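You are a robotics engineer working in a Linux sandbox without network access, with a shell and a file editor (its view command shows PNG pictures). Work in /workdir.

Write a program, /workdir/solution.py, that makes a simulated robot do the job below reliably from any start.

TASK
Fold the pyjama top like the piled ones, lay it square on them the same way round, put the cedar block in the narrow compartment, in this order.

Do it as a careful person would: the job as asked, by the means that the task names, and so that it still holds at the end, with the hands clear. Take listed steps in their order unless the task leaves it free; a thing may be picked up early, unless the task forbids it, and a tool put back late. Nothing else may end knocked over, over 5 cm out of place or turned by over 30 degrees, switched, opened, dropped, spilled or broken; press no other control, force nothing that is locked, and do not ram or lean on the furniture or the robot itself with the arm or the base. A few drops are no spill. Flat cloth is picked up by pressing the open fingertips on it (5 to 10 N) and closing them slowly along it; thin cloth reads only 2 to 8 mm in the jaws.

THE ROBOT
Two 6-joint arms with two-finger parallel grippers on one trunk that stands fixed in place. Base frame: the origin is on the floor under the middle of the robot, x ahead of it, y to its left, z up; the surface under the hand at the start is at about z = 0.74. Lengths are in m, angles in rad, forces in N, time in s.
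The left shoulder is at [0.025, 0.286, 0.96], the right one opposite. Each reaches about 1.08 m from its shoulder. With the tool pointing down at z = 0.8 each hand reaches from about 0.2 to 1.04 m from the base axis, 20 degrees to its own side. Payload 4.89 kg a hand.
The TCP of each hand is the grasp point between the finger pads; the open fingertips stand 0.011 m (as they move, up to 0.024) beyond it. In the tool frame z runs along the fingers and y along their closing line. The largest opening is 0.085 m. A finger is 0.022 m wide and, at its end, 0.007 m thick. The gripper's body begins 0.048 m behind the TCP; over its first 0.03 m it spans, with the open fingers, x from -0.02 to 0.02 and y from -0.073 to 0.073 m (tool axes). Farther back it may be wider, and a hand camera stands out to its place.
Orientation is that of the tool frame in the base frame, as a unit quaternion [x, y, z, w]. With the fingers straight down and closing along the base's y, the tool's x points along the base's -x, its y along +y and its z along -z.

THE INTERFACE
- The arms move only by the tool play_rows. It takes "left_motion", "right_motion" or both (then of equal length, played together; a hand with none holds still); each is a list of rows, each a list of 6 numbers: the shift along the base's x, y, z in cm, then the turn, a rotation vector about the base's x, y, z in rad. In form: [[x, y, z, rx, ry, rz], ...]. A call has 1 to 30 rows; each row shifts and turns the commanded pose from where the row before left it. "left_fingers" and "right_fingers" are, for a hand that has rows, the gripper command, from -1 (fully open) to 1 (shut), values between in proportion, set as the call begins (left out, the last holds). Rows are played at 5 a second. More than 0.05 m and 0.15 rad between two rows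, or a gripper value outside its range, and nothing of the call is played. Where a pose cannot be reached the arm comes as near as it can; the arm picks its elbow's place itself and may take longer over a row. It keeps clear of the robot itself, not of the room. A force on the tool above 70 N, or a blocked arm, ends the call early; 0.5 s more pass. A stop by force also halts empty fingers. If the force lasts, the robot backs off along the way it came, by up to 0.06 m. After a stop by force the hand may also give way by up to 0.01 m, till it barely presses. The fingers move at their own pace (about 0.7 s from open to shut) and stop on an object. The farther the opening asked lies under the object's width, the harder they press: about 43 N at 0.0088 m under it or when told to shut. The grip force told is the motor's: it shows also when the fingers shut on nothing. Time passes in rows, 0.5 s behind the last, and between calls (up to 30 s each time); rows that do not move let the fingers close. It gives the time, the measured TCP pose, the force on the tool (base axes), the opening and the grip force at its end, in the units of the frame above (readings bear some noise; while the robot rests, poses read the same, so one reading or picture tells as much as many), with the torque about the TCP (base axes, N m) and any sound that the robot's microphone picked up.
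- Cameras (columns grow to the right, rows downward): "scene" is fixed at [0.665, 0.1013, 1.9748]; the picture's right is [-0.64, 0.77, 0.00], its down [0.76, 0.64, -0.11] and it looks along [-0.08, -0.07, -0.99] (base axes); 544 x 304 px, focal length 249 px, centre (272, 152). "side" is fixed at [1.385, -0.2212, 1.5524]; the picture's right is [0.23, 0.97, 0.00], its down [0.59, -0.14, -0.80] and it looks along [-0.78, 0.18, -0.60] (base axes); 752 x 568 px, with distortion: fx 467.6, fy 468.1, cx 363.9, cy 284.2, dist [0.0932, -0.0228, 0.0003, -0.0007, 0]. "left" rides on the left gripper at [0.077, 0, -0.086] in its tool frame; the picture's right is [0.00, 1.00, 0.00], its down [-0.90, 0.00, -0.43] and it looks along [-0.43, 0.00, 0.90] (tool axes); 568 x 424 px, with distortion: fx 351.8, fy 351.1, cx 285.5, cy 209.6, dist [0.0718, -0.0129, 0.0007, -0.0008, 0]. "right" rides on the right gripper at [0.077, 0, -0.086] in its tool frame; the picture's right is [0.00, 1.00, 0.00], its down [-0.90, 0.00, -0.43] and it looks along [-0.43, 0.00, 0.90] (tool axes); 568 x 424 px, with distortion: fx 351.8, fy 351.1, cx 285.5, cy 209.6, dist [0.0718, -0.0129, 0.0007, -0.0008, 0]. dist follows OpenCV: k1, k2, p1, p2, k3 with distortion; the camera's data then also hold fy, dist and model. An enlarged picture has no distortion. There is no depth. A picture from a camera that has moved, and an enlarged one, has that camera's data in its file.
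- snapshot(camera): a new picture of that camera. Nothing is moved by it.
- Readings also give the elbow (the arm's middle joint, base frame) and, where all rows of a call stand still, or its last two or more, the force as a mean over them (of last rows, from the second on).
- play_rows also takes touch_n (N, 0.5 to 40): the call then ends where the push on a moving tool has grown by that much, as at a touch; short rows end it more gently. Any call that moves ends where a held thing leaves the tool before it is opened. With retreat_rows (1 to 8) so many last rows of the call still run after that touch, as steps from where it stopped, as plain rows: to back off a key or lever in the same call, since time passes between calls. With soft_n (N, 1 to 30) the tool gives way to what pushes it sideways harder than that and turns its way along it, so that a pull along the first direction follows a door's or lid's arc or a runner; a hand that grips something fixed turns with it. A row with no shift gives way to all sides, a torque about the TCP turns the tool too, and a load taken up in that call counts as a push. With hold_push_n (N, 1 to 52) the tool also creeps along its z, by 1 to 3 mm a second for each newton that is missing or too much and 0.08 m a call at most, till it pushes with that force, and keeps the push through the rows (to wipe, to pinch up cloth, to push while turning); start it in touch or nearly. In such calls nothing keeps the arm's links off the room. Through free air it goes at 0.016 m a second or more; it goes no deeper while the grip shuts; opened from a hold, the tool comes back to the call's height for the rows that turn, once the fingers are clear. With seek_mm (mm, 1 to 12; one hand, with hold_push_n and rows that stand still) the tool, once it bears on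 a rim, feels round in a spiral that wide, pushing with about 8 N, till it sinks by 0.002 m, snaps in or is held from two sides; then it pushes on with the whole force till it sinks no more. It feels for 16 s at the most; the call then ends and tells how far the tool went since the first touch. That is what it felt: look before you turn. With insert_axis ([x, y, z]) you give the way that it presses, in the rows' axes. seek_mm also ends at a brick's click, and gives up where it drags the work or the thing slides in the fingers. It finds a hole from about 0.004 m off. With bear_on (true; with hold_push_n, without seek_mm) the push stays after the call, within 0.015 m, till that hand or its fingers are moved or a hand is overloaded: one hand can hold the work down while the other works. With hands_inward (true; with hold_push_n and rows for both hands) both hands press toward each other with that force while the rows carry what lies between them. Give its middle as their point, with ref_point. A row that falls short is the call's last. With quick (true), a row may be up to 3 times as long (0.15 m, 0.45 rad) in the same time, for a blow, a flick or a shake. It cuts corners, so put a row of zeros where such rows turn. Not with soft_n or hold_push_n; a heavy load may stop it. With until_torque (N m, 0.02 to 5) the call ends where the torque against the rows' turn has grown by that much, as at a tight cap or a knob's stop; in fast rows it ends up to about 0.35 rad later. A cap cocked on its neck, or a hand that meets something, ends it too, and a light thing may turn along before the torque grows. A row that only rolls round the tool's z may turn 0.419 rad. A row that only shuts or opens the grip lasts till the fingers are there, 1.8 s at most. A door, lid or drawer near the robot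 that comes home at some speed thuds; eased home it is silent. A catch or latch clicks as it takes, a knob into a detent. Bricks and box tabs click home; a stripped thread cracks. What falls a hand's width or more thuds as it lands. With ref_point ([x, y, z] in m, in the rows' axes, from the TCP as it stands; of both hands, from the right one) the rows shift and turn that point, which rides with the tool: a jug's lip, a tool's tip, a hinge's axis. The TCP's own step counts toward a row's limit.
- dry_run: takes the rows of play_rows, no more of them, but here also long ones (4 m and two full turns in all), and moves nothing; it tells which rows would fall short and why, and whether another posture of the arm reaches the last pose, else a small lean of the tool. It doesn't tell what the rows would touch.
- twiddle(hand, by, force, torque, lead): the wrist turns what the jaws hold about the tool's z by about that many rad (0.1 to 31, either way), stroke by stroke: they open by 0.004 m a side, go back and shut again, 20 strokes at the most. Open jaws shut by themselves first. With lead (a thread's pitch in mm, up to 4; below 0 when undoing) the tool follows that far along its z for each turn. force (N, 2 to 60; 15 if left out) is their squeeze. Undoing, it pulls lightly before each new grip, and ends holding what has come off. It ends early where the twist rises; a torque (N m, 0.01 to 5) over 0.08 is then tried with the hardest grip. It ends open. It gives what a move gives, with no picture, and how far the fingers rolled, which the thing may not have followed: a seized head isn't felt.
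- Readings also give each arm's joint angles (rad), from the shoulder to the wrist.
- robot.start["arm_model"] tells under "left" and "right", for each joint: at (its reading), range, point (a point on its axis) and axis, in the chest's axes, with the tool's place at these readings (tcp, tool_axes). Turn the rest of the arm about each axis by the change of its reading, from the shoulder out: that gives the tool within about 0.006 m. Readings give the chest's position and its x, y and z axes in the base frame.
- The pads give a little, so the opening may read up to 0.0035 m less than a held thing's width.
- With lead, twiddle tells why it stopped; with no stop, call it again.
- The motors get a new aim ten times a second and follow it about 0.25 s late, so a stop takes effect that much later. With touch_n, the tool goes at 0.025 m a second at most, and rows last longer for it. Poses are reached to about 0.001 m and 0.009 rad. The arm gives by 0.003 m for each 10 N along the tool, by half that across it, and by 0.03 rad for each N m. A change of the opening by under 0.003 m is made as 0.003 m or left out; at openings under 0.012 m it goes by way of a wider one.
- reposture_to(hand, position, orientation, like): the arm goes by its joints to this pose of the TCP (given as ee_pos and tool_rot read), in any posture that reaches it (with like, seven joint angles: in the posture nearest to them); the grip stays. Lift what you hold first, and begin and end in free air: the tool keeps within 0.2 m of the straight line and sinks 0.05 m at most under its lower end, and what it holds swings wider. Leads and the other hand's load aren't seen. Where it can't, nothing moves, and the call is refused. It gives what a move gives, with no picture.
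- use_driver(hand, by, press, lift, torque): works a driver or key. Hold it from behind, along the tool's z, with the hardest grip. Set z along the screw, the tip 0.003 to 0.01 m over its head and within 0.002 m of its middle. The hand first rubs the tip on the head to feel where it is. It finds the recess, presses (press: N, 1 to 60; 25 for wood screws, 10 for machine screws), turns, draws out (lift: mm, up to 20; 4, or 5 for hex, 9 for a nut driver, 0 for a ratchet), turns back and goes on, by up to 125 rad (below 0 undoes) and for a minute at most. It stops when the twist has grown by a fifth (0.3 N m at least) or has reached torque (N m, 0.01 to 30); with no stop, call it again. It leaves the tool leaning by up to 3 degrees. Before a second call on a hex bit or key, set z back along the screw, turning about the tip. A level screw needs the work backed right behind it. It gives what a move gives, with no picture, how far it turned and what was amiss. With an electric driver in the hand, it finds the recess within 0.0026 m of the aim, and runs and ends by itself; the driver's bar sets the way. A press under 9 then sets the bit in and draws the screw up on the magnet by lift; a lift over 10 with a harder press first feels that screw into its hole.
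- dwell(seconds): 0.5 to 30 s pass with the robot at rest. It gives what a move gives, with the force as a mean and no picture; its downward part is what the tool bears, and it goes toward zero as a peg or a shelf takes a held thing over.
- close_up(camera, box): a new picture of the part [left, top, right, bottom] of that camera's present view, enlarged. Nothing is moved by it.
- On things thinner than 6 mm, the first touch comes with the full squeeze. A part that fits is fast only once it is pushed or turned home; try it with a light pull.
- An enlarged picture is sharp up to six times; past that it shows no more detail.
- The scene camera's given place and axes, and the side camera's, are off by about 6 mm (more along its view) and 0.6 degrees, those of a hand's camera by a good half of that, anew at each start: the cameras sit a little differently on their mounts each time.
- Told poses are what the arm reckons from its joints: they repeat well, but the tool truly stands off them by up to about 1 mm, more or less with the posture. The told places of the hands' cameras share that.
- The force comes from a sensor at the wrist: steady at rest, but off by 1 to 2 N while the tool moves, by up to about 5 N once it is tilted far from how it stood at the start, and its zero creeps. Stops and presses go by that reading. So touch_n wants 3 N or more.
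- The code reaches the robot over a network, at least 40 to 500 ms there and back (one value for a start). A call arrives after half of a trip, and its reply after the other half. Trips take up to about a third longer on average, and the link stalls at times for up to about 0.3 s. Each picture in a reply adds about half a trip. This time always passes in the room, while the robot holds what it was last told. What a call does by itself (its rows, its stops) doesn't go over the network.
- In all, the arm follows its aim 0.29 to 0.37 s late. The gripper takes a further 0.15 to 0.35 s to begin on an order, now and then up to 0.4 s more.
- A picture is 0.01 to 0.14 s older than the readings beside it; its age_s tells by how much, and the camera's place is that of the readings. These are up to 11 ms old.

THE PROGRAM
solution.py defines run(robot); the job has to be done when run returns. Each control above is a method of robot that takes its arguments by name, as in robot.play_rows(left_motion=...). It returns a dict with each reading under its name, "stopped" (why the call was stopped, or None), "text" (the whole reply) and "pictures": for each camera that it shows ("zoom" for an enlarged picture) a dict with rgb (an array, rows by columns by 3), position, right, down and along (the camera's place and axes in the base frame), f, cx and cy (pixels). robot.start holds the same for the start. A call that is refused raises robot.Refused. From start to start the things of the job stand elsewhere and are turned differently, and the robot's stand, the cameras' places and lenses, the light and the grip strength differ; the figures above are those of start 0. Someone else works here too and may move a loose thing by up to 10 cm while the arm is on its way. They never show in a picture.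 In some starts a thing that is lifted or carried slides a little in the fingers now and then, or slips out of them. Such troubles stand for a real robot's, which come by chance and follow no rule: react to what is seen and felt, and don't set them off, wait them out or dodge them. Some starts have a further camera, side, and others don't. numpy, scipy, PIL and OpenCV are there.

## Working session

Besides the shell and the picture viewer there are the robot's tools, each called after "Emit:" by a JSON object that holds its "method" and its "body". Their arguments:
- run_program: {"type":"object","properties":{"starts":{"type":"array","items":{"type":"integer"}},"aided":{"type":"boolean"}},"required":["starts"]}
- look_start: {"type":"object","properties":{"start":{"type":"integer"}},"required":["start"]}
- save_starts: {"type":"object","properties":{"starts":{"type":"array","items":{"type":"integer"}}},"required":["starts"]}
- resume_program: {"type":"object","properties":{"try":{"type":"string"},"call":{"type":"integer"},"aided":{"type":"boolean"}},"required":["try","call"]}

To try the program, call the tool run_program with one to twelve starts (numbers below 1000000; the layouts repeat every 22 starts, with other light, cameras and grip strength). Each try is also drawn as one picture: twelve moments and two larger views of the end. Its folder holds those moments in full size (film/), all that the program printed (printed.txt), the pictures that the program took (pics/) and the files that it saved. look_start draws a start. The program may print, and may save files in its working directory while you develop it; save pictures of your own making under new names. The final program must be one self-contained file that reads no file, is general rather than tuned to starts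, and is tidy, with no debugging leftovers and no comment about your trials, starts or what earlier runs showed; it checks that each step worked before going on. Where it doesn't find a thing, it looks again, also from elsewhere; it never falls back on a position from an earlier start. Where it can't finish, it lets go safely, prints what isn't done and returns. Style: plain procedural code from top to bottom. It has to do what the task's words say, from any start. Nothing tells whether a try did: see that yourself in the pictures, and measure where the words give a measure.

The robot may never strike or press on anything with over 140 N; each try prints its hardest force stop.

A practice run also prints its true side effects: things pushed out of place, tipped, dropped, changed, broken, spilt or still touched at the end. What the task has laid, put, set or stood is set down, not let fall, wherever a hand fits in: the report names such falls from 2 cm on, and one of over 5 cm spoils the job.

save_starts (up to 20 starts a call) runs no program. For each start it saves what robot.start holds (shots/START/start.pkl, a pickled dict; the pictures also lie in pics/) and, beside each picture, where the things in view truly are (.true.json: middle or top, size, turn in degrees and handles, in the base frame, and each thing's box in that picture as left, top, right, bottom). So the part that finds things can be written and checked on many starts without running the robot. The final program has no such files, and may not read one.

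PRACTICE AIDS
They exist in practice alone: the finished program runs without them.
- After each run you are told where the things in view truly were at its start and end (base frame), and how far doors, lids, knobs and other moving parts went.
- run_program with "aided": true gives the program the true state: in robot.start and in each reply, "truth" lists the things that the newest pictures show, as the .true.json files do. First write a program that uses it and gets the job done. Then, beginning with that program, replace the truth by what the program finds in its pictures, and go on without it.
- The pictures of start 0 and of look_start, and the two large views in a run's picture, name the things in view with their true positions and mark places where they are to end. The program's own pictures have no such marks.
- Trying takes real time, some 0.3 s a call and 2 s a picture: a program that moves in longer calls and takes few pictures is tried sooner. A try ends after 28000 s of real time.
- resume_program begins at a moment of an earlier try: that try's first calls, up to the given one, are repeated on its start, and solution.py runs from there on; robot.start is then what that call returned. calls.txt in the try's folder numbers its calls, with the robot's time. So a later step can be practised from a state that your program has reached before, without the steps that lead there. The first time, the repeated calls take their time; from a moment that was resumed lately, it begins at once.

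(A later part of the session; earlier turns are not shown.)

```bash
cd /workdir; cat src/75_stack.py src/80_block.py src/90_run.py
```

```text
# ---------------------------------------------------------------- the tray and its pile

TRAY_SIZE, TRAY_HEIGHT = np.array([0.33, 0.22]), 0.022
PILE_SIZE, PILE_HEIGHT, STACK_HEIGHT = np.array([0.223, 0.184]), 0.048, 0.066
PILE_OUTLINE = np.array([[-0.096, 0.0], [-0.099, 0.026], [-0.106, 0.049], [-0.095, 0.063], [-0.086, 0.087],
                         [-0.07, 0.09], [0.09, 0.084], [0.103, 0.076], [0.108, 0.06], [0.11, 0.0]])
COMPARTMENT, COMPARTMENT_SIZE, COMPARTMENT_FLOOR = np.array([-0.124, 0.0]), np.array([0.064, 0.2]), 0.006


def mirrored(half):
    """Evenly spaced points on a line and on its mirror image beyond the x axis."""
    return np.vstack([along_line(np.asarray(half) * mirror, 0.005) for mirror in BOTH_SIDES])


def fit_outline(mask, line, guesses):
    """The frame, near one of the guesses, in which a line lies on the outline of the mask's largest region."""
    blobs = regions(opened(mask, 3), 0.01)
    if not blobs:
        return None
    depth = cv2.GaussianBlur(signed_distance(ndimage.binary_fill_holes(blobs[0])), (0, 0), 0.8)
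    frames = [fit_line(depth, line, fit_line(depth, line, guess, 0.01)) for guess in guesses]
    gaps = [np.abs(map_values(depth, to_table(frame, line))) for frame in frames]
    best = np.argmin(np.mean(gaps, axis=1))
    dbg('fit', frames[best], np.percentile(gaps[best], [50, 70, 95]), np.mean(gaps, axis=1)) #DBG
    return frames[best] if np.percentile(gaps[best], 70) < 0.005 else None


def cloth_on_tray(view, margin):
    """Where a view shows well lit cloth on the tray and round it."""
    cloth = view["seen"] & (view["yellow"] > 0.5) & (view["red"] < view["yellow"])
    cloth &= map_polygon(box_corners(*state["tray"], margin))
    if not cloth.any():
        raise Failed("the pile is not to be seen")
    return opened(cloth & (view["bright"] > 0.65 * np.median(view["bright"][cloth])), 5)


def locate_tray():
    """Measure the tray by its end with the narrow compartment. The x of its frame runs toward the pile."""
    x, y = TRAY_SIZE / 2
    rim = np.vstack([mirrored([[-0.02, y], [0.02 - x, y]]), mirrored([[-x, y - 0.02], [-x, 0.0]])])
    near_end = rectangle(-x - 0.004, -0.1, -0.08, 0.08)
    for turn in (0.0, 0.5, -0.5):
        tray = state["tray"][0]
        picture = look_at(at_height(to_table(tray, (-0.11, 0)), TABLE_Z + TRAY_HEIGHT), 0.42, turn)
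        dump('tray', [picture]) #DBG
        view = top_view([picture], TABLE_Z + TRAY_HEIGHT)
        around = map_polygon(box_corners(tray, TRAY_SIZE, 0.03)) & map_polygon(box_corners(*state["table"], -0.004))
        tray = fit_outline(view["seen"] & around & (view["red"] + view["yellow"] > 0.27), rim, [tray])
        if tray is not None and view["seen"][map_polygon(to_table(tray, near_end))].all():
            state["tray"] = tray, TRAY_SIZE
            map_free_space()
            return tray
        look_round(("tray",))
    raise Failed("the tray cannot be made out")


def print_place(view, pile):
    """The middle, in the pile's frame, and the area of the white print on whatever lies uppermost there."""
    within = view["seen"] & map_polygon(box_corners(pile, PILE_SIZE, -0.008))
    level = np.median(view["bright"][within])
    white = mask_points(opened(within & (view["yellow"] < 0.2) & (view["red"] < 0.1) & (view["bright"] > level), 3))
    return (to_frame(pile, white.mean(0)) if len(white) else np.zeros(2)), len(white) * MAP_CELL ** 2


def neck_place(view, pile):
    """Where, in the pile's frame, the curved seam of the uppermost top's neckline lies."""
    shade = np.log(view["bright"] + 0.01)
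    grooves = np.clip(cv2.GaussianBlur(shade, (0, 0), 1.6) - cv2.GaussianBlur(shade, (0, 0), 0.5), -0.05, 0.05)
    places = np.array(list(itertools.product(np.arange(-0.1, -0.02, 0.0015), np.arange(-0.04, 0.04, 0.0015))))
    arc = direction(np.linspace(-1.25, 1.25, 41)) - [0.6, 0]
    match = np.max([map_values(grooves, to_table(pile, places[:, None] + arc * size)).mean(1)
                    for size in itertools.product((0.058, 0.066), (0.052, 0.058, 0.064))], axis=0)
    return places[match.argmax()]


def pile_frame():
    """The pile's frame. Its x runs from the collars toward the folded ends."""
    tray, pile = state["tray"][0], state["pile_in_tray"]
    return np.r_[to_table(tray, pile[:2]), tray[2] + pile[2]]


def locate_pile():
    """Measure the pile, and the print and the neckline of its upper top."""
    for turn in (0.0, 0.5, -0.5):
        tray = locate_tray()
        pile = advanced(tray, 0.044)
        picture = look_at(at_height(pile[:2], TABLE_Z + PILE_HEIGHT), 0.46, turn)
        dump('pile', [picture]) #DBG
        view = top_view([picture], TABLE_Z + PILE_HEIGHT - 0.006)
        pile = fit_outline(cloth_on_tray(view, 0.02), mirrored(PILE_OUTLINE), [pile, pile + [0, 0, np.pi]])
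        view = top_view([picture], TABLE_Z + PILE_HEIGHT)
        if pile is not None and print_place(view, pile)[1] > 0:
            state["pile_in_tray"] = np.r_[to_frame(tray, pile[:2]), pile[2] - tray[2]]
            state["print"], state["neck"] = print_place(view, pile), neck_place(view, pile)
            dbg('tray', tray, np.degrees(wrap(tray[2])) + 90, 'pile', pile, np.degrees(wrap(pile[2])) + 90, state["print"], state["neck"]) #DBG
            return pile
    raise Failed("the pile cannot be made out")


def slide_tray(goal):
    """Take the tray by its rim at the narrow compartment and slide it until it stands in that frame."""
    rim = (0.004 - TRAY_SIZE[0] / 2, 0)
    for _ in range(3):
        tray = locate_tray()
        if frames_agree(tray, goal, 0.012, 0.06):
            return
        hand = nearer_hand(tray)
        yaw = yaws_for(tray[2])[0]
        grip = grip_pose(hand, to_table(tray, rim), 0.011, yaw)
        travel({hand: grip + RAISED}, {hand: 0.045})
        move({hand: [grip + [0, 0, 0.02, 0, 0, 0]]})
        if not move({hand: [grip]}, step=0.005, touch_n=6):
            hold_still([hand], 1, {hand: 0.0})
            hs('rim', [hand]) #DBG
            if 0.002 < opening(hand) < 0.014:
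                end = grip_pose(hand, to_table(goal, rim), 0.011, yaw + wrap(goal[2] - tray[2]))
                move({hand: [end]}, step=0.005, touch_n=20)
                hs('slid', [hand]) #DBG
                state["tray"] = tray + np.r_[measured_pose(hand)[:2] - grip[:2], 0], TRAY_SIZE
            hold_still([hand], 1, {hand: 0.035})
        move({hand: [shifted(hand, z=0.12)]})
    raise Failed("the tray does not slide")


def plan_laying(spots, closing, pile, length):
    """Plan how the packet is hung from two spots on its folded end and laid on the pile, that end last."""
    half, sides, end = np.linalg.norm(spots[0] - spots[1]) / 2 + 0.003, np.sign(np.cos(pile[2])), length / 2 - 0.016
    route = ((end - 0.3, 0.01, 0.3), (end - 0.28, 0.009, 0.225), (end - 0.12, 0.005, PILE_HEIGHT + 0.075),
             (end, 0.001, PILE_HEIGHT + 0.017))
    spare = min(spare_reach(h, to_table(pile, (x, sides * SIDE[h] * half)), z, lean)
                for h in HANDS for (x, _, z), lean in ((route[0], GREATEST_LEAN), (route[-1], 0.55)))
    if spare < -0.01:
        raise Failed("the pile is too far away for both hands")

    def plans(grips, order):
        turn, further = line_turn(grips, pile, sides), {}
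        for hand, grip in grips.items():
            tilt = to_table([0, 0, turn], grip[4:])
            lift = [pose(grip[:2] - back * direction(closing), z, grip[3], grip[4:])
                    for back, z in ((0.02, 0.105), (0.15, 0.215), (0.15, 0.3))]
            beside = sides * SIDE[hand] * half
            lay = [pose(to_table(pile, (x, y + beside)), z, grip[3] + turn, tilt) for x, y, z in route]
            further[hand] = np.array(lift + lay)
        yield further, 3 * max(0.0, 0.015 - spare)

    return two_hand_grips(spots, [closing] * 2, plans, 0.005)


def tray_place_for(spots, closing, length):
    """Where the tray has to stand, slid along its length no farther than need be, for both hands to reach the pile."""
    tray, pile, options = state["tray"][0], pile_frame(), []
    for slide in [0.0] + list(np.arange(0.04, 0.31, 0.02)):
        shift = np.r_[-slide * direction(tray[2]), 0]
        corners = to_frame(state["table"][0], box_corners(tray + shift, TRAY_SIZE))
        if slide and (np.abs(corners) > state["table"][1] / 2 - 0.01).any():
            break
        try:
            options.append((plan_laying(spots, closing, pile + shift, length)[0], tray + shift))
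        except Failed:
            continue
        if options[-1][0] > 0.015:
            break
    if not options:
        raise Failed("both hands cannot reach the pile")
    dbg('tray place', max(options, key=lambda option: option[0]), tray) #DBG
    return max(options, key=lambda option: option[0])[1]


def lay_packet(cloth, frame, length):
    """Hang the packet from its folded end and lay it on the pile, which turns its collar to the top."""
    pile = pile_frame()
    _, grips, further = plan_laying(end_spots(cloth, frame, length, 0.018), frame[2], pile, length)
    pinch(grips, FOLD_PINCH, ALL_LAYERS)
    move({h: p[:4] for h, p in further.items()}, step=0.03)
    check_hold(HANDS)
    dsnap('carry', r=110) #DBG
    move({h: p[4:] for h, p in further.items()}, step=0.025)
    hs('down') #DBG
    dbg('lean', [np.linalg.norm(measured_pose(h)[4:]) for h in HANDS]) #DBG
    let_go(HANDS, 0.6 * direction(pile[2]), 0.018)


def creases(view, frame):
    """The area of the sharp grooves in the front of the uppermost top, below its collar and beside its print."""
    plain = (signed_distance(view["seen"] & (view["yellow"] > 0.5)) > 0.005).astype(np.float32)
    wide, narrow = (cv2.GaussianBlur(np.log(view["bright"] + 0.01) * plain, (0, 0), sigma)
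                    / np.maximum(cv2.GaussianBlur(plain, (0, 0), sigma), 1e-3) for sigma in (2.5, 0.8))
    front = map_polygon(to_table(frame, rectangle(-0.015, 0.1, -0.07, 0.07)))
    return (front & (plain * (wide - narrow) > 0.08)).sum() * MAP_CELL ** 2


def bulges(points):
    """How far the points stand out, to either side, beyond the line that most of that side keeps."""
    bands = [points[np.abs(points[:, 0] - x) < 0.005, 1] for x in np.arange(-0.08, 0.081, 0.01)]
    return np.array([(side * points[:, 1]).max() - np.median([(side * band).max(initial=0) for band in bands])
                     for side in (-1, 1)])


def check_stack():
    """Check that the top lies square on the pile and smooth, its print and collar where the piled ones have theirs."""
    locate_tray()
    pile = pile_frame()
    picture = look_at(at_height(pile[:2], TABLE_Z + STACK_HEIGHT), 0.46)
    blobs = regions(cloth_on_tray(top_view([picture], TABLE_Z + STACK_HEIGHT - 0.006), 0.05), 0.01)
    points = to_frame(pile, mask_points(blobs[0])) if blobs else np.zeros((1, 2))
    beyond = np.r_[-points.min(0), points.max(0)] - np.tile(PILE_SIZE / 2, 2)
    view = top_view([picture], TABLE_Z + STACK_HEIGHT)
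    place, area = print_place(view, pile)
    shift, share = place - state["print"][0], area / state["print"][1]
    neck = neck_place(view, pile) - state["neck"]
    grooves = creases(view, np.r_[to_table(pile, shift), pile[2]])
    dump('stack', [picture]) #DBG
    dbg('on pile: beyond', (1000 * beyond).round(), 'print', (1000 * shift).round(), '%.2f' % share, 'neck', (1000 * neck).round(), 'bulge', (1000 * bulges(points)).round(), 'creases %.0f' % (1e6 * grooves), judged()) #DBG
    dsnap('done', at=np.r_[pile[:2], 0.79], r=60) #DBG
    say(f"the top's edges lie within {1000 * np.abs(beyond).max():.0f} mm of the pile's, "
        f"its collar {1000 * abs(neck[1]):.0f} mm off the middle, and {1000 * bulges(points).max():.0f} mm stick out")
    checks = {"stands out": np.abs(beyond).max() < 0.018 and np.abs(beyond[:2] + beyond[2:]).max() < 0.026,
              "is not square": bulges(points).max() < 0.012,
              "lies off the middle": (np.abs([shift, neck]) < [0.029, 0.021]).all(),
              "is creased": share > 0.88 and grooves < 0.0001}
    for flaw, fine in checks.items():
        if not fine:
            raise Failed(f"the top on the pile {flaw}")
    if state['reading']['time'] < VAR.get('force', 0) and not D.get('forced'): D['forced'] = True; raise Failed('for practice') #DBG


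def lay_on_pile(cloth, frame, length):
    """Lay the folded top on the pile. Where both hands do not reach that, the tray is slid nearer first."""
    tray = locate_tray()
    place = tray_place_for(end_spots(cloth, frame, length, 0.018), frame[2], length)
    if np.linalg.norm(place[:2] - tray[:2]) > 0.01:
        say("sliding the tray within reach of both hands")
        state.setdefault("tray_home", tray)
        slide_tray(place)
    locate_pile()
    packet = look_at_packet(frame)
    say("laying the top on the pile")
    lay_packet(*packet)
    check_stack()


def lift_off_tray():
    """Take the top from the tray, on which it lies wholly or in part, and put it down on its bed."""
    say("fetching the top from the tray")
    pile = pile_frame()
    for turn, share in ((0.0, 1.0), (0.5, 0.3), (-0.5, -0.5)):
        view = top_view([look_at(at_height(pile[:2], TABLE_Z + PILE_HEIGHT), 0.5, turn)], TABLE_Z + PILE_HEIGHT / 2)
        cloth = cloth_on_tray(view, 0.15)
        depth = np.minimum(signed_distance(cloth), state["room"] - 0.025)
        outside = mask_points(cloth & ~map_polygon(box_corners(pile, PILE_SIZE, 0.008)))
        if depth.max() > 0.02:
            spot = mask_points(depth == depth.max())[0]
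        else:
            toward = to_frame(pile, np.vstack([outside, pile[:2]]).mean(0))
            spot = to_table(pile, share * np.clip(toward, 0.045 - PILE_SIZE / 2, PILE_SIZE / 2 - 0.045))
        hand = nearer_hand(spot)
        yaw = heading(spot - shoulder(hand)[:2])
        travel({hand: grip_pose(hand, spot, 0.16, yaw)}, {hand: FOLD_PINCH})
        move({hand: [grip_pose(hand, spot, 0.0, yaw)]}, step=0.005, touch_n=4)
        close_on_cloth({hand: measured_pose(hand)}, FOLD_PINCH)
        if holds_cloth(hand):
            return put_down()
        let_go([hand])
    raise Failed("the top is neither on the table nor on the tray")


def return_tray():
    if "tray_home" in state:
        say("pushing the tray back")
        slide_tray(state["tray_home"])
        del state["tray_home"]


def stack_top():
    """Fold the top and lay it on the pile, from the beginning again while that does not come out neat."""
    for attempt in range(6):
        try:
            if attempt:
                put_down()
                find_top()
                return_tray()
            return lay_on_pile(*fold_top(*spread_top()))
        except Failed as trouble:
            say(f"not yet: {trouble}")
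        if not time_left():
            break
    raise Failed("the top did not come to lie neatly on the pile")


# ---------------------------------------------------------------- the cedar block

BLOCK_SIZE, BLOCK_HEIGHT = np.array([0.07, 0.038]), 0.022
CARRY_HEIGHT = 0.038


def block_in(picture, base):
    """The frame of the block, standing at that height, if the picture shows all of it."""
    view = top_view([picture], TABLE_Z + base + BLOCK_HEIGHT / 2)
    red, yellow = (cv2.GaussianBlur(view[k], (0, 0), 0.7) for k in ("red", "yellow"))
    cedar = view["seen"] & map_polygon(box_corners(*state["table"], 0.01)) & (red > 0.36) & (red - yellow > 0.06)
    for blob in regions(opened(ndimage.binary_fill_holes(cedar), 5), 0.0015):
        frame, size = bounding_box(mask_points(blob))
        dbg('block', frame, size) #DBG
        whole = view["seen"][map_polygon(box_corners(frame, size, 0.003))].all()
        if whole and np.abs(size - BLOCK_SIZE - 0.002).max() < 0.013:
            return frame
    return None


def find_block():
    for turn in (0.0, 0.6, -0.6):
        picture = look_at(at_height(state["block"][0][:2], TABLE_Z), 0.4, turn)
        dump('block', [picture]) #DBG
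        frame = block_in(picture, 0.0)
        if frame is not None:
            state["block"] = frame, BLOCK_SIZE
            return frame
        look_round(("block",))
    raise Failed("the cedar block is not to be seen")


def block_grip(hand, frame):
    """How to take the block: by its ends where the hand has room beside the tray, else by its sides."""
    knuckles = to_table(frame, rectangle(-0.075, 0.075, -0.02, 0.02))
    beyond_tray = np.abs(to_frame(state["tray"][0], along_line(knuckles, 0.01, True))) - TRAY_SIZE / 2
    by_ends = beyond_tray.max(1).min() > 0.0
    yaws = yaws_for(frame[2] + (0 if by_ends else np.pi / 2))
    yaw = min(yaws, key=lambda y: abs(y - heading(frame[:2] - shoulder(hand)[:2])))
    return grip_pose(hand, frame[:2], -0.002 if by_ends else 0.004, yaw), by_ends


def pick_block():
    """Take the block. Returns the hand, its pose on the block and whether it has it by the ends."""
    frame = find_block()
    for _ in range(5):
        hand = nearer_hand(frame)
        grip, by_ends = block_grip(hand, frame)
        travel({hand: grip + RAISED}, {hand: OPEN})
        seen = block_in(snapshot(hand), 0.0)
        if seen is not None and frames_agree(seen, frame, 0.006, 0.15, np.pi):
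            break
        frame = find_block() if seen is None else seen
    else:
        raise Failed("the cedar block does not stay in one place")
    move({hand: [grip + [0, 0, 0.034, 0, 0, 0]]}, fingers={hand: OPEN if by_ends else 0.06})
    if move({hand: [grip]}, step=0.005, touch_n=6):
        raise Failed("a finger met something beside the cedar block")
    width = BLOCK_SIZE[0 if by_ends else 1]
    hold_still([hand], 1, {hand: width - 0.008})
    hs('block', [hand]) #DBG
    move({hand: [grip + [0, 0, CARRY_HEIGHT, 0, 0, 0]]}, step=0.015)
    hs('block', [hand]) #DBG
    if abs(opening(hand) - width + 0.001) > 0.0045:
        raise Failed("the cedar block is not in the fingers")
    return hand, grip, by_ends


def set_block(hand, grip, via, place, closing, floor):
    """Carry the held block low by way of a point and set it down at a place, the fingers closing along a direction."""
    yaw = min(yaws_for(closing), key=lambda y: abs(y - grip[3]) + abs(y - heading(place - shoulder(hand)[:2])))
    height = grip[2] - TABLE_Z
    goal = pose(place, height + floor, yaw, to_table([0, 0, yaw - grip[3]], grip[4:]))
    above = pose(place, height + CARRY_HEIGHT, yaw, goal[4:])
    move({hand: [pose(via, height + CARRY_HEIGHT, grip[3], grip[4:]), above]}, step=0.025)
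    move({hand: [goal - [0, 0, 0.008, 0, 0, 0]]}, step=0.003, touch_n=4)
    hs('set', [hand]) #DBG
    if measured_pose(hand)[2] > goal[2] + 0.008:
        raise Failed("the cedar block came to rest too high")
    hold_still([hand], 1, {hand: min(OPEN, opening(hand) + 0.016)})
    move({hand: [shifted(hand, z=0.15)]}, step=0.03)


def block_is_home():
    tray = state["tray"][0]
    picture = look_at(at_height(to_table(tray, COMPARTMENT), TABLE_Z), 0.35)
    dump('home', [picture]) #DBG
    frame = block_in(picture, COMPARTMENT_FLOOR)
    if frame is None:
        return False
    state["block"] = frame, BLOCK_SIZE
    corners = to_frame(tray, box_corners(frame, BLOCK_SIZE)) - COMPARTMENT
    return bool((np.abs(corners) < COMPARTMENT_SIZE / 2 + 0.002).all())


def store_block():
    for _ in range(6):
        try:
            tray = locate_tray()
            hand, grip, by_ends = pick_block()
            try:
                if by_ends:
                    via = to_table(tray, (COMPARTMENT[0], to_frame(tray, grip[:2])[1]))
                    set_block(hand, grip, via, to_table(tray, COMPARTMENT), tray[2] + np.pi / 2, COMPARTMENT_FLOOR)
                else:
                    set_block(hand, grip, grip[:2], grip[:2], tray[2] + np.pi / 2, 0.0)
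            except Failed:
                if BLOCK_SIZE[1] - 0.005 < opening(hand) < BLOCK_SIZE[0] + 0.004:
                    move({hand: [shifted(hand, z=0.02)]})
                    set_block(hand, grip, grip[:2], grip[:2], grip[3] + np.pi / 2, 0.0)
                raise
            if by_ends and block_is_home():
                return
        except Failed as trouble:
            say(f"once more: {trouble}")
            move({h: [shifted(h, z=0.12)] for h in HANDS})
    raise Failed("the cedar block is not in the narrow compartment")


# ---------------------------------------------------------------- the job

def survey():
    look_round()
    calibrate_cameras()
    locate_pile()
    choose_beds()


def run(robot):
    state.clear()
    state.update(robot=robot, reading=robot.start, mounts={}, table_tint={}, shut={h: False for h in HANDS})
    dinit() #DBG
    stacked = attempted(survey, 2) and attempted(stack_top)
    attempted(put_down, 3)
    returned = attempted(return_tray, 2)
    stored = stacked and attempted(store_block)
    attempted(lambda: travel({}, {h: OPEN for h in HANDS}), 2)
    for done, what in ((stacked, "the top is not lying folded on the pile"),
                       (returned, "the tray is not back in its place"),
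                       (stored, "the cedar block is not in the narrow compartment")):
        if not done:
            say(f"not done: {what}")
    say("the hands are at rest")
```

```bash
cd /workdir; cat dev/mock.py dev/t_plans.py /tmp/fm.py dev/layouts.py | head -260; ls runs | tail -30
```

```text
import sys; sys.path.insert(0,'/workdir/dev')
import sol
from sol import *
from layouts import layout
class Mock:
    class Refused(Exception): pass
    def __init__(s):
        s.r={'time':0.0,'stopped':None}
        for h in HANDS:
            s.r[h+'_ee_pos']=np.array([0.55,0.3*SIDE[h],1.08]); s.r[h+'_tool_rot']=np.array([0,1.,0,0]); s.r[h+'_grip_width']=0.085; s.r[h+'_contact_force']=np.array([0,0,7.])
        s.start=dict(s.r); s.log=[]
    def play_rows(s,**k):
        for h in HANDS:
            if h+'_motion' in k:
                rows=np.array(k[h+'_motion']); assert len(rows)<=30
                assert np.linalg.norm(rows[:,:3],axis=1).max()<5 and np.linalg.norm(rows[:,3:],axis=1).max()<0.15,(rows)
                R=Rotation.from_quat(s.r[h+'_tool_rot']); p=s.r[h+'_ee_pos']
                for r in rows: p=p+r[:3]/100; R=Rotation.from_rotvec(r[3:])*R
                s.r[h+'_ee_pos']=p; s.r[h+'_tool_rot']=R.as_quat(); n=len(rows)
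                if h+'_fingers' in k: s.r[h+'_grip_width']=max(0.003,(1-k[h+'_fingers'])/2*0.085)
        s.r['time']+=0.2*n+0.7
        return dict(s.r)
def fake_cloth(poly):
    mask=map_polygon(poly); depth=cv2.GaussianBlur(signed_distance(mask),(0,0),0.8); points=mask_points(mask)
    contour=max(cv2.findContours(mask.astype(np.uint8),cv2.RETR_EXTERNAL,cv2.CHAIN_APPROX_NONE)[0],key=len)
    return {'mask':mask,'depth':depth,'points':points,'centre':points.mean(0),'outline':MAP_ORIGIN+MAP_CELL*contour[:,0,::-1],'area':mask.sum()*MAP_CELL**2,'print':np.zeros(MAP_SHAPE,bool),'whole':True,
      'view':{'bright':np.ones(MAP_SHAPE,np.float32)}}
def setup(s):
    T=layout(s); m=Mock(); state.clear(); state.update(robot=m,reading=m.start,mounts={},table_tint={},shut={h:False for h in HANDS})
    return T,m
def scene(s):
    T,m=setup(s)
    c='/workdir/shots/%d/table.pkl'%s
    if not os.path.exists(c):
        st=pickle.load(open('/workdir/shots/%d/start.pkl'%s,'rb')); state['reading']=st
        p=tagged(st['pictures']['scene'],'scene'); p['clear'][:]=1; learn_table_tint(p); v=top_view([p])
        pickle.dump(find_things(v)['table'],open(c,'wb')); state['reading']=m.start
    tb=pickle.load(open(c,'rb')); 
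    far=box_corners(*tb)[:,0].max(); tb=(np.array([far-0.385,tb[0][1],np.pi/2]),np.array([1.21,0.77]))
    import glob
    fs=sorted(glob.glob('/workdir/runs/01[5-9]_start%d/d02_calib.pkl'%s))
    if fs: tb=pickle.load(open(fs[-1],'rb'))[1]['table']
    else: tb=pickle.load(open('/workdir/shots/%d/table2.pkl'%s,'rb'))
    state['table']=tb
    C=T['narrow compartment']; a=wrap(np.radians(C['yaw']-90)); tray=np.r_[C['top'][:2]+0.124*direction(a),a]; state['tray']=(tray,TRAY_SIZE)
    state['pile']=np.r_[to_table(tray,(0.044,0)),a]
    if 'folded pyjama top up' in T: P=T['folded pyjama top up']; state['pile']=np.r_[P['centre'][:2],wrap(np.radians(P['yaw']-90))]
    state['pile_in_tray']=np.r_[to_frame(tray,state['pile'][:2]),wrap(state['pile'][2]-a)]
    B=T['cedar block']; state['block']=(np.r_[B['centre'][:2],np.radians(B['yaw'])],BLOCK_SIZE)
    state['top']=(np.r_[T['yellow pyjama top']['centre'][:2],0],np.array([.2,.2]))
    map_free_space(); return T,m
import sys; sys.path.insert(0,'/workdir/dev')
from mock import *
import traceback
VAR['snaps']=False
quiet=lambda *a: None
logs=[]
sol.dbg=lambda *a: logs.append(a); sol.say=quiet
def tryit(name,f):
    logs.clear(); t=time.time()
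    try: f(); g=[l for l in logs if l[0]=='grips']; sh=[l for l in logs if l[0]=='short by']
    except Failed as e: return '%s FAIL(%s)'%(name,str(e)[:22])
    return '%s %s%s'%(name,('%.2f m%.3f'%(max(g[0][1]),g[0][2])) if g else '',' short %.2f'%sh[0][1] if sh else '')
for s in map(int,sys.argv[1:]):
    T,m=scene(s); t0=time.time(); choose_beds(); t0=time.time()-t0; bed=state['bed']; cb=state['cross_bed']
    out=['%.1fs '%t0+'s%d near %.2f pile %s bed %s room %.3f cross %s'%(s,state['table'][0][0]-0.385,state['pile'].round(2),bed.round(2),min(map_values(state['room'],to_table(bed,along_line(OUTLINE,0.02,True)-[x,0])).min() for x in (0,SMOOTHING)),cb.round(2))]
    flat=fake_cloth(to_table(bed,OUTLINE)); crossc=fake_cloth(to_table(cb,OUTLINE))
    res=[]
    res.append(tryit('resh',lambda: spread_by_shoulders(flat,bed,to_table(bed,SHOULDER*BOTH_SIDES))))
    res.append(tryit('cross',lambda: spread_by_shoulders(crossc,cb,to_table(cb,SHOULDER*BOTH_SIDES))))
    sf=sol.shows_front; sol.shows_front=lambda c,f: True
    res.append(tryit('crossF',lambda: spread_by_shoulders(crossc,cb,to_table(cb,SHOULDER*BOTH_SIDES))))
    res.append(tryit('bedF',lambda: spread_by_shoulders(flat,bed,to_table(bed,SHOULDER*BOTH_SIDES))))
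    sol.shows_front=sf
    pre=np.r_[to_table(bed,(-SMOOTHING,0)),bed[2]]; res.append(tryit('smooth',lambda: smooth_by_hem(fake_cloth(to_table(pre,OUTLINE)),pre)))
    res.append(tryit('hem',lambda: spread_by_hem(fake_cloth(to_table(pre,OUTLINE)),to_table(pre,HEM_CORNER*BOTH_SIDES))))
    res.append(tryit('s0',lambda: fold_over(plan_side_fold(bed,CUFF,HEM_CORNER),0)))
    res.append(tryit('s1',lambda: fold_over(plan_side_fold(bed,CUFF*[1,-1],HEM_CORNER*[1,-1]),0)))
    res.append(tryit('fh',lambda: fold_over(plan_hem_fold(bed,to_frame(bed,end_spots(fake_cloth(to_table(bed,rectangle(0,LENGTH,-.087,.087))),bed,LENGTH,0.015))),0)))
    spots=to_table(bed,[0.215,0.072]*BOTH_SIDES)
    def lay():
        pl=tray_place_for(spots,bed[2],0.225); out[0]+=' draw %.2f'%np.linalg.norm(pl[:2]-state['tray'][0][:2]); state['tray']=pl,TRAY_SIZE; logs.clear(); lay_packet(fake_cloth(to_table(bed,rectangle(0,0.225,-.09,.09))),bed,0.225)
    res.append(tryit('lay',lay))
    print(out[0]); print('    ',' | '.join(res),flush=True)
import sys; sys.path.insert(0,'/workdir/dev')
from mock import *
sol.dbg=sol.say=lambda *a: None
T,m=scene(0)
if sys.argv[1]=='A':
    bed=np.array([0.86,0,np.pi]); xs=np.arange(0.5,0.86,0.04); ys=(0.22,0.3,0.36,0.4,0.44,0.48,0.52); a0=0
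else:
    bed=np.array([0.45,0.03,0]); xs=np.arange(0.38,0.8,0.04); ys=(-0.22,-0.3,-0.36,-0.4,-0.44,-0.48,-0.52); a0=np.pi
spots=to_table(bed,[0.215,0.072]*BOTH_SIDES)
for da in (-0.1,0.1):
    print('angle',da,'x:',' '.join('%5.2f'%x for x in xs))
    for y in ys:
        out=[]
        for x in xs:
            try: out.append('%5.0f'%(1000*plan_laying(spots,bed[2],np.array([x,y,a0+da]),0.22)[0]))
            except Failed as e: out.append('    -' if 'far' in str(e) else '    x')
        print('y %5.2f      '%y,' '.join(out),flush=True)
import json,glob,numpy as np
def layout(s):
    T={}
    for f in glob.glob(f'/workdir/shots/{s}/pics/*.true.json'):
        for t in json.load(open(f))['things']:
            n=t['name']
            if n=='folded pyjama top': n+=' up' if t['centre'][2]>0.77 else ' low'
            T[n]=t
    return T
024_start55
024_start59
024_start60
024_start62
024_start63
025_start32
025_start37
025_start40
025_start47
025_start50
025_start53
025_start56
025_start57
025_start58
025_start61
025_start77
025_start85
026_start77
027_start107
027_start20
027_start21
027_start66
027_start70
027_start71
027_start74
027_start76
027_start81
027_start82
027_start84
027_start99
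```

```bash
cd /workdir; cat src/95_dbg.py; cat dev/build.py; cat dev/e_tray.py; cat /tmp/vl.py; cat dev/replay.py
```

```text
import os, pickle, time, re
np.set_printoptions(precision=4, suppress=True, linewidth=250, legacy='1.25')
VAR = {'relax': 0.008, 'shoulder': np.array([0.042, 0.128]), 'lean': 0.5}
D = {'n': 0, 't0': time.time()}
def dinit():
    m = re.search(r'start(\d+)', os.getcwd()); D['start'] = int(m.group(1)) if m else -1
    exec(open('/workdir/dev/variants.py').read(), globals())
def dbg(*a):
    print('[%4.0f %5.1f]' % (time.time() - D['t0'], state['reading']['time']), *a, file=open('log.txt', 'a') if 'start' in D else None)
say = dbg
def dump(name, obj):
    if 'start' not in D: return
    D['n'] += 1
    def pack(o):
        if isinstance(o, dict) and 'rgb' in o:
            return dict(o, rgb=cv2.imencode('.png', o['rgb'])[1].tobytes(), clear=cv2.imencode('.png', o['clear'])[1].tobytes())
        if isinstance(o, dict): return {k: pack(v) for k, v in o.items()}
        if isinstance(o, (list, tuple)): return [pack(v) for v in o]
        return o
    st = {k: v for k, v in state.items() if k not in ('robot', 'room', 'reading')}
    st['reading'] = {k: v for k, v in state['reading'].items() if k != 'pictures'}
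    pickle.dump((pack(obj), pack(st)), open('d%02d_%s.pkl' % (D['n'], name), 'wb'))
def load(path):
    def unpack(o):
        if isinstance(o, dict) and 'rgb' in o:
            return dict(o, rgb=cv2.imdecode(np.frombuffer(o['rgb'], np.uint8), 1), clear=cv2.imdecode(np.frombuffer(o['clear'], np.uint8), 0))
        if isinstance(o, dict): return {k: unpack(v) for k, v in o.items()}
        if isinstance(o, list): return [unpack(v) for v in o]
        return o
    obj, st = pickle.load(open(path, 'rb')); state.update(unpack(st))
    if 'table' in state: map_free_space()
    return unpack(obj)
def render(view, lines=(), cloth=None, half=0.33):
    g = view['bright'] * 135; im = np.dstack([g * np.exp(-view['yellow']), g, g * np.exp(view['red'] - 0.1)])
    im = np.clip(im * view['seen'][..., None], 0, 255).astype(np.uint8)
    if cloth is not None: im[cloth['print']] = (255, 0, 255)
    im = cv2.resize(im, None, fx=2, fy=2, interpolation=cv2.INTER_CUBIC)
    for l in lines: cv2.polylines(im, [np.round(map_cells(l)[:, ::-1] * 2 + 0.5).astype(np.int32)], True, (0, 0, 255), 1)
    if cloth is not None:
        c = (map_cells((cloth['points'].min(0) + cloth['points'].max(0)) / 2) * 2).astype(int); n = int(half * 1000)
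        im = np.pad(im, ((n, n), (n, n), (0, 0)))[c[0]:c[0] + 2 * n, c[1]:c[1] + 2 * n]
    return im
def show(name, view, lines=(), cloth=None, half=0.33):
    if 'start' in D: cv2.imwrite('v%02d_%s.jpg' % (D['n'], name), render(view, lines, cloth, half))
def dsnap(name, at=None, r=None):
    if not VAR.get('snaps', True): return
    D['n'] += 1
    if 'side' not in D:
        try: D['side'] = dict(state['robot'].snapshot(camera='side')['pictures']['side'], camera='side')
        except Exception: D['side'] = None
    p = D['side']
    if p is None: return
    pts = [measured_pose(h)[:3] for h in HANDS if opening(h) < 0.06] or [[0.6, 0, 0.8]]
    if at is not None: pts = [at]
    uv = project(p, np.array(pts)); z = max(q[2] for q in pts)
    c = uv.mean(0); r = r or 90 + 250 * (z - 0.74); c[1] += r * 0.4 * (z > 0.9); H, W = p['rgb'].shape[:2]
    box = [max(0, c[0] - r * 1.3), max(0, c[1] - r), min(W, c[0] + r * 1.3), min(H, c[1] + r)]
    try: rgb = state['robot'].close_up(camera='side', box=[float(b) for b in box])['pictures']['zoom']['rgb']
    except Exception as e: return dbg('dsnap', e)
    cv2.imwrite('v%02d_%s.jpg' % (D['n'], name), rgb[:, :, ::-1])
def resume(robot, path):
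    state.clear(); state.update(robot=robot, reading=robot.start, mounts={}, table_tint={}, shut={h: False for h in HANDS}); dinit()
    obj = load('/workdir/runs/' + path); state['reading'] = robot.dwell(seconds=0.5)
    return obj
def truth(name='yellow pyjama top'):
    t = state.get('truth') or []
    t = t['things'] if isinstance(t, dict) else t
    return [{k: v for k, v in x.items() if k not in ('box', 'name')} for x in t if x['name'] == name]
_snapshot = snapshot
def snapshot(camera):
    reply = state['robot'].snapshot(camera=camera); state['truth'] = reply.get('truth')
    return tagged(reply['pictures'][camera], camera)
def hs(tag, hands=HANDS):
    dbg(tag, *['%s z%.1f w%.1f F%s' % (h[0], 1000 * (measured_pose(h)[2] - TABLE_Z), 1000 * opening(h), state['reading'][h + '_contact_force']) for h in hands])
def truth1():
    t = truth()
    return {k: t[0][k] for k in ('top_z', 'lies_open')} if t else None
def judged():
    t = truth()
    if not t: return ''
    pile = pile_frame(); c = to_frame(pile, np.array(t[0]['corners'])[:, :2]); c = c[np.lexsort((c[:, 1], c[:, 0] > 0))]
    c = np.vstack([sorted(c[c[:, 0] < 0].tolist(), key=lambda p: p[1]), sorted(c[c[:, 0] > 0].tolist(), key=lambda p: p[1])])
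    return 'TRUE c %s neck %s mid %s top %.3f' % ((1000 * c).round().astype(int).tolist(), (1000 * to_frame(pile, t[0]['neck'][:2])).round(), (1000 * to_frame(pile, t[0]['centre'][:2])).round(), t[0]['top_z'])
import glob, sys
final = sys.argv[1:] == ['final']
text = ''.join(open(f).read() for f in sorted(glob.glob('/workdir/src/*.py')) if not (final and 'dbg' in f))
if final: text = ''.join(l for l in text.splitlines(True) if not l.rstrip().endswith('#DBG'))
else: open('/workdir/dev/sol.py', 'w').write(text)
if not final:
    for f in sys.argv[1:]: text += '\n' + open(f).read()
compile(text, 'solution.py', 'exec')
open('/workdir/solution.py', 'w').write(text)
def run(robot):
    state.clear()
    state.update(robot=robot, reading=robot.start, mounts={}, table_tint={}, shut={h: False for h in HANDS})
    dinit()
    look_round(); calibrate_cameras(); locate_pile(); choose_beds()
    dbg(truth('linen tray'), truth('folded pyjama top'))
    if D['start'] == 15:
        travel({h: rest_pose(h) for h in HANDS})
        for hand in ('right',):
          for bearing in (0.0, 0.55, 1.0):
            for lean in (0, 0.25, 0.5):
                for z in (0.01, 0.12, 0.3):
                    ok = []
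                    for r in np.arange(0.2, 0.45, 0.03):
                        g = pose(shoulder(hand)[:2] + r * direction(bearing), z, 1.57, pointing(direction(0.0), lean)); now = measured_pose(hand)
                        R = orientation(np.array([now, g])); tcp = np.array([now, g])[:, :3] - TIP * R.apply([0, 0, 1.0])
                        t = robot.dry_run(right_motion=[list(100 * (tcp[1] - tcp[0])) + list((R[1] * R[0].inv()).as_rotvec())])['text']
                        inner = wrist_points(hand, g[None])[2][0] - shoulder(hand)
                        ok.append('%.2f%s' % (np.hypot(*inner[:2]), 'x' if 'short' in t and 'no row' not in t.lower() else '.'))
                        if (bearing, lean, z) == (0.0, 0.5, 0.01): dbg(t[:300])
                    dbg(bearing, lean, z, *ok)
    bed = state['bed']; spots = to_table(bed, [0.215, 0.072] * BOTH_SIDES)
    home = locate_tray()
    place = tray_place_for(spots, bed[2])
    slide_tray(place); locate_pile(); dbg(truth('linen tray'), truth('folded pyjama top'))
    slide_tray(home); locate_pile(); dbg(truth('linen tray'), truth('folded pyjama top'))
    store_block()
    travel({h: rest_pose(h) for h in HANDS})
import sys; sys.path.insert(0,'/workdir/dev')
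from replay import *
from states import tile,sheet
sol.dbg=sol.say=lambda *a: None
tiles=[]; W=int(sys.argv[1]); cols=int(sys.argv[2])
for a in sys.argv[3:]:
    run,*spans=a.split(':'); survey_of(run); state['tray']=(advanced(state['tray'][0],-0.012),TRAY_SIZE); map_free_space()
    for sp in spans:
        for t,fs in looks(run,*map(float,sp.split('-'))):
            cl=cloth_in([pic(f) for f in fs])
            if cl is not None: tiles.append(tile(cl,[],'%s %.0f\nx %.2f-%.2f'%(run[9:],t,cl['points'][:,0].min(),cl['points'][:,0].max()),W))
sheet(tiles,cols)
"""Rebuild the state of an unaided run from its saved pictures."""
import sys,glob,json; sys.path.insert(0,'/workdir/dev')
from mock import *
def pic(path):
    d=json.load(open(path[:-4]+'.json')); d={k:(np.array(v) if isinstance(v,list) else v) for k,v in d.items()}
    d['rgb']=cv2.imread(path)[:,:,::-1].copy(); cam=path.split('_')[-1][:-4]
    for h in HANDS:
        state['reading'][h+'_ee_pos']=np.array([0.0,0.9*SIDE[h],1.4])
    return tagged(d,cam)
def hand_pics(run): return [f for f in sorted(glob.glob('/workdir/runs/%s/pics/*.png'%run),key=lambda f:int(f.split('/')[-1].split('_')[0])) if ('left' in f or 'right' in f) and '/000_' not in f]
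def survey_of(run):
    m=Mock(); state.clear(); state.update(robot=m,reading=m.start,mounts={},table_tint={},shut={h:False for h in HANDS})
    fs=hand_pics(run); ps=[pic(f) for f in fs[:4]]
    for p in ps[2:]: learn_table_tint(p)
    view=top_view(ps,TABLE_Z+0.01); found=find_things(view); state.update(found)
    for h in HANDS: calibrate(h,[pic(f) for f in fs[4:12] if h in f])
    return fs,found,view
if __name__=='__main__':
    for r in sys.argv[1:]:
        fs,found,view=survey_of(r); print(r,found, box_corners(*found['table']))
def times(run):
    return {int(l.split()[0]):(float(l.split()[1]),l.split()[3]) for l in open('/workdir/runs/%s/calls.txt'%run) if l.split()[0].isdigit()}
def pics_by_time(run):
    """(time, file) of the hand pictures taken by snapshot"""
    T=times(run); snaps=[t for k,(t,w) in sorted(T.items()) if w=='snapshot']; fs=hand_pics(run)
    assert len(snaps)==len(fs),(len(snaps),len(fs)); return list(zip(snaps,fs))
def looks(run,t0,t1):
    out=[]
    for t,f in pics_by_time(run):
        if t0<=t<=t1:
            if out and t-out[-1][0]<0.8: out[-1][1].append(f)
            else: out.append([t,[f]])
    return out
```

```bash
cd /workdir; ls runs/027_start66 runs/027_start66/film; cat runs/027_start20/printed.txt; cat runs/027_start21/printed.txt | head -60
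```

```text
runs/027_start66:
calls.txt
film
film.png
pics
printed.txt
solution.py

runs/027_start66/film:
00_0s.png
01_22s.png
02_42s.png
03_68s.png
04_92s.png
05_123s.png
06_148s.png
07_190s.png
08_237s.png
09_300s.png
10_356s.png
11_426s.png
  15.1 s  left camera: 377 points agree on its mount
  15.1 s  right camera: 86 points agree on its mount
  51.8 s  spread the top (draw), since its collar does not show
  84.6 s  spread the top (draw), since its collar does not show
 116.0 s  spread the top (ends), since its collar does not show
 146.9 s  spread the top (hem), since its collar does not show
 180.9 s  spread the top (shoulders), since its front is up
 215.2 s  spread the top (shoulders), since its front is up
 236.4 s  spread the top (smooth), since its collar does not show
 263.5 s  spread the top (hem), since its collar does not show
 307.2 s  spread the top (shoulders), since it is not drawn out
 331.3 s  spread the top (smooth), since a sleeve is not spread
 362.0 s  spread the top (shoulders), since it is not drawn out
 386.0 s  spread the top (smooth), since it is off its bed
 389.3 s  folding one side in
 409.0 s  folding the other side in
 427.9 s  folding the hem up
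 455.5 s  not yet: both hands cannot reach the pile
 490.6 s  spread the top (draw), since its collar does not show
 521.0 s  spread the top (draw), since its collar does not show
 555.0 s  spread the top (shoulders), since it is not drawn out
 587.0 s  spread the top (shoulders), since its collar does not show
 614.9 s  spread the top (hem), since its collar does not show
 646.8 s  spread the top (shoulders), since its front is up
 678.0 s  spread the top (shoulders), since it is not drawn out
 697.9 s  spread the top (smooth), since its collar is curled
 701.4 s  folding one side in
 722.0 s  folding the other side in
 746.0 s  folding the hem up
 769.1 s  not yet: the folded top is not of the piled ones' size
 800.6 s  spread the top (draw), since its collar does not show
 833.5 s  spread the top (draw), since its collar does not show
 864.5 s  spread the top (ends), since its collar does not show
 893.6 s  spread the top (shoulders), since it is not drawn out
 927.0 s  spread the top (shoulders), since its collar does not show
 958.5 s  spread the top (hem), since its collar does not show
 989.4 s  spread the top (shoulders), since a sleeve is not spread
1009.9 s  spread the top (smooth), since it is off its bed
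1013.2 s  folding one side in
1037.2 s  folding the other side in
1064.2 s  folding the hem up
1112.1 s  not yet: the folded top is not of the piled ones' size
1143.6 s  spread the top (draw), since its collar does not show
1176.0 s  spread the top (draw), since its collar does not show
1208.5 s  spread the top (ends), since its collar does not show
1240.0 s  spread the top (shoulders), since it is not drawn out
1276.2 s  spread the top (shoulders), since it is not drawn out
1297.1 s  spread the top (smooth), since its collar does not show
1300.4 s  folding one side in
1320.0 s  folding the other side in
1342.2 s  folding the hem up
1371.5 s  sliding the tray within reach of both hands
1406.6 s  laying the top on the pile
1406.6 s  not yet: the pile is too far away for both hands
1412.0 s  pushing the tray back
1475.4 s  spread the top (draw), since its collar does not show
1508.8 s  spread the top (draw), since its collar does not show
1539.6 s  spread the top (ends), since its collar does not show
1573.2 s  spread the top (shoulders), since it is not drawn out
1606.7 s  spread the top (shoulders), since its collar does not show
1636.9 s  spread the top (hem), since its collar does not show
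1663.3 s  spread the top (shoulders), since a sleeve is not spread
1687.1 s  spread the top (smooth), since its collar is curled
1690.4 s  folding one side in
1710.0 s  folding the other side in
1751.8 s  folding the hem up
1774.6 s  not yet: the folded top is not of the piled ones' size
1809.0 s  spread the top (draw), since its collar does not show
1838.5 s  spread the top (draw), since its collar does not show
1869.0 s  spread the top (ends), since its collar does not show
1898.9 s  spread the top (hem), since its collar does not show
1929.7 s  spread the top (shoulders), since its front is up
1951.4 s  spread the top (smooth), since it is off its bed
1954.7 s  folding one side in
1974.4 s  folding the other side in
1994.0 s  folding the hem up
2025.2 s  not yet: both hands cannot reach the pile
2025.2 s  the top did not come to lie neatly on the pile
2028.5 s  not done: the top is not lying folded on the pile
2028.5 s  not done: the cedar block is not in the narrow compartment
2028.5 s  the hands are at rest
  20.2 s  left camera: 241 points agree on its mount
  20.2 s  right camera: 150 points agree on its mount
  64.4 s  spread the top (draw), since its collar does not show
 100.2 s  spread the top (draw), since its collar does not show
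 136.9 s  spread the top (ends), since its collar does not show
 170.4 s  spread the top (shoulders), since it is not drawn out
 192.6 s  spread the top (smooth), since its collar is curled
 196.1 s  folding one side in
 222.2 s  folding the other side in
 248.3 s  folding the hem up
 277.6 s  not yet: both hands cannot reach the pile
 313.6 s  spread the top (draw), since its collar does not show
 349.5 s  spread the top (draw), since its collar does not show
 385.2 s  spread the top (ends), since its collar does not show
 417.4 s  spread the top (hem), since its collar does not show
 451.1 s  spread the top (shoulders), since its front is up
 484.6 s  spread the top (shoulders), since its collar does not show
 516.1 s  spread the top (shoulders), since its front is up
 551.3 s  spread the top (shoulders), since it is not drawn out
 577.5 s  spread the top (smooth), since its collar does not show
 581.1 s  folding one side in
 603.1 s  folding the other side in
 631.8 s  folding the hem up
 665.9 s  not yet: both hands cannot reach the pile
 709.0 s  spread the top (draw), since its collar does not show
 742.8 s  spread the top (draw), since its collar does not show
 776.8 s  spread the top (ends), since its collar does not show
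 809.3 s  spread the top (shoulders), since its front is up
 845.6 s  spread the top (shoulders), since it is not drawn out
 872.5 s  spread the top (smooth), since it is off its bed
 876.9 s  folding one side in
 900.1 s  folding the other side in
 925.6 s  folding the hem up
 958.6 s  not yet: both hands cannot reach the pile
 998.5 s  spread the top (draw), since its collar does not show
1036.8 s  spread the top (draw), since its collar does not show
1065.8 s  spread the top (shoulders), since its front is up
1094.8 s  spread the top (ends), since its collar does not show
1127.9 s  spread the top (shoulders), since it is not drawn out
1162.6 s  spread the top (shoulders), since its front is up
1189.3 s  spread the top (smooth), since it is off its bed
1192.8 s  folding one side in
1218.5 s  folding the other side in
1266.2 s  folding the hem up
1298.5 s  not yet: both hands cannot reach the pile
1340.2 s  spread the top (draw), since its collar does not show
1375.1 s  spread the top (draw), since its collar does not show
1410.4 s  spread the top (ends), since its collar does not show
1444.2 s  spread the top (shoulders), since its front is up
1478.3 s  spread the top (shoulders), since it is not drawn out
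1505.1 s  spread the top (smooth), since it is off its bed
1508.6 s  folding one side in
1534.4 s  folding the other side in
1555.7 s  folding the hem up
1588.8 s  not yet: both hands cannot reach the pile
1629.9 s  spread the top (draw), since its collar does not show
1660.3 s  spread the top (draw), since its collar does not show
1694.3 s  spread the top (ends), since its collar does not show
1727.1 s  spread the top (hem), since its collar does not show
1756.8 s  spread the top (shoulders), since its front is up
```

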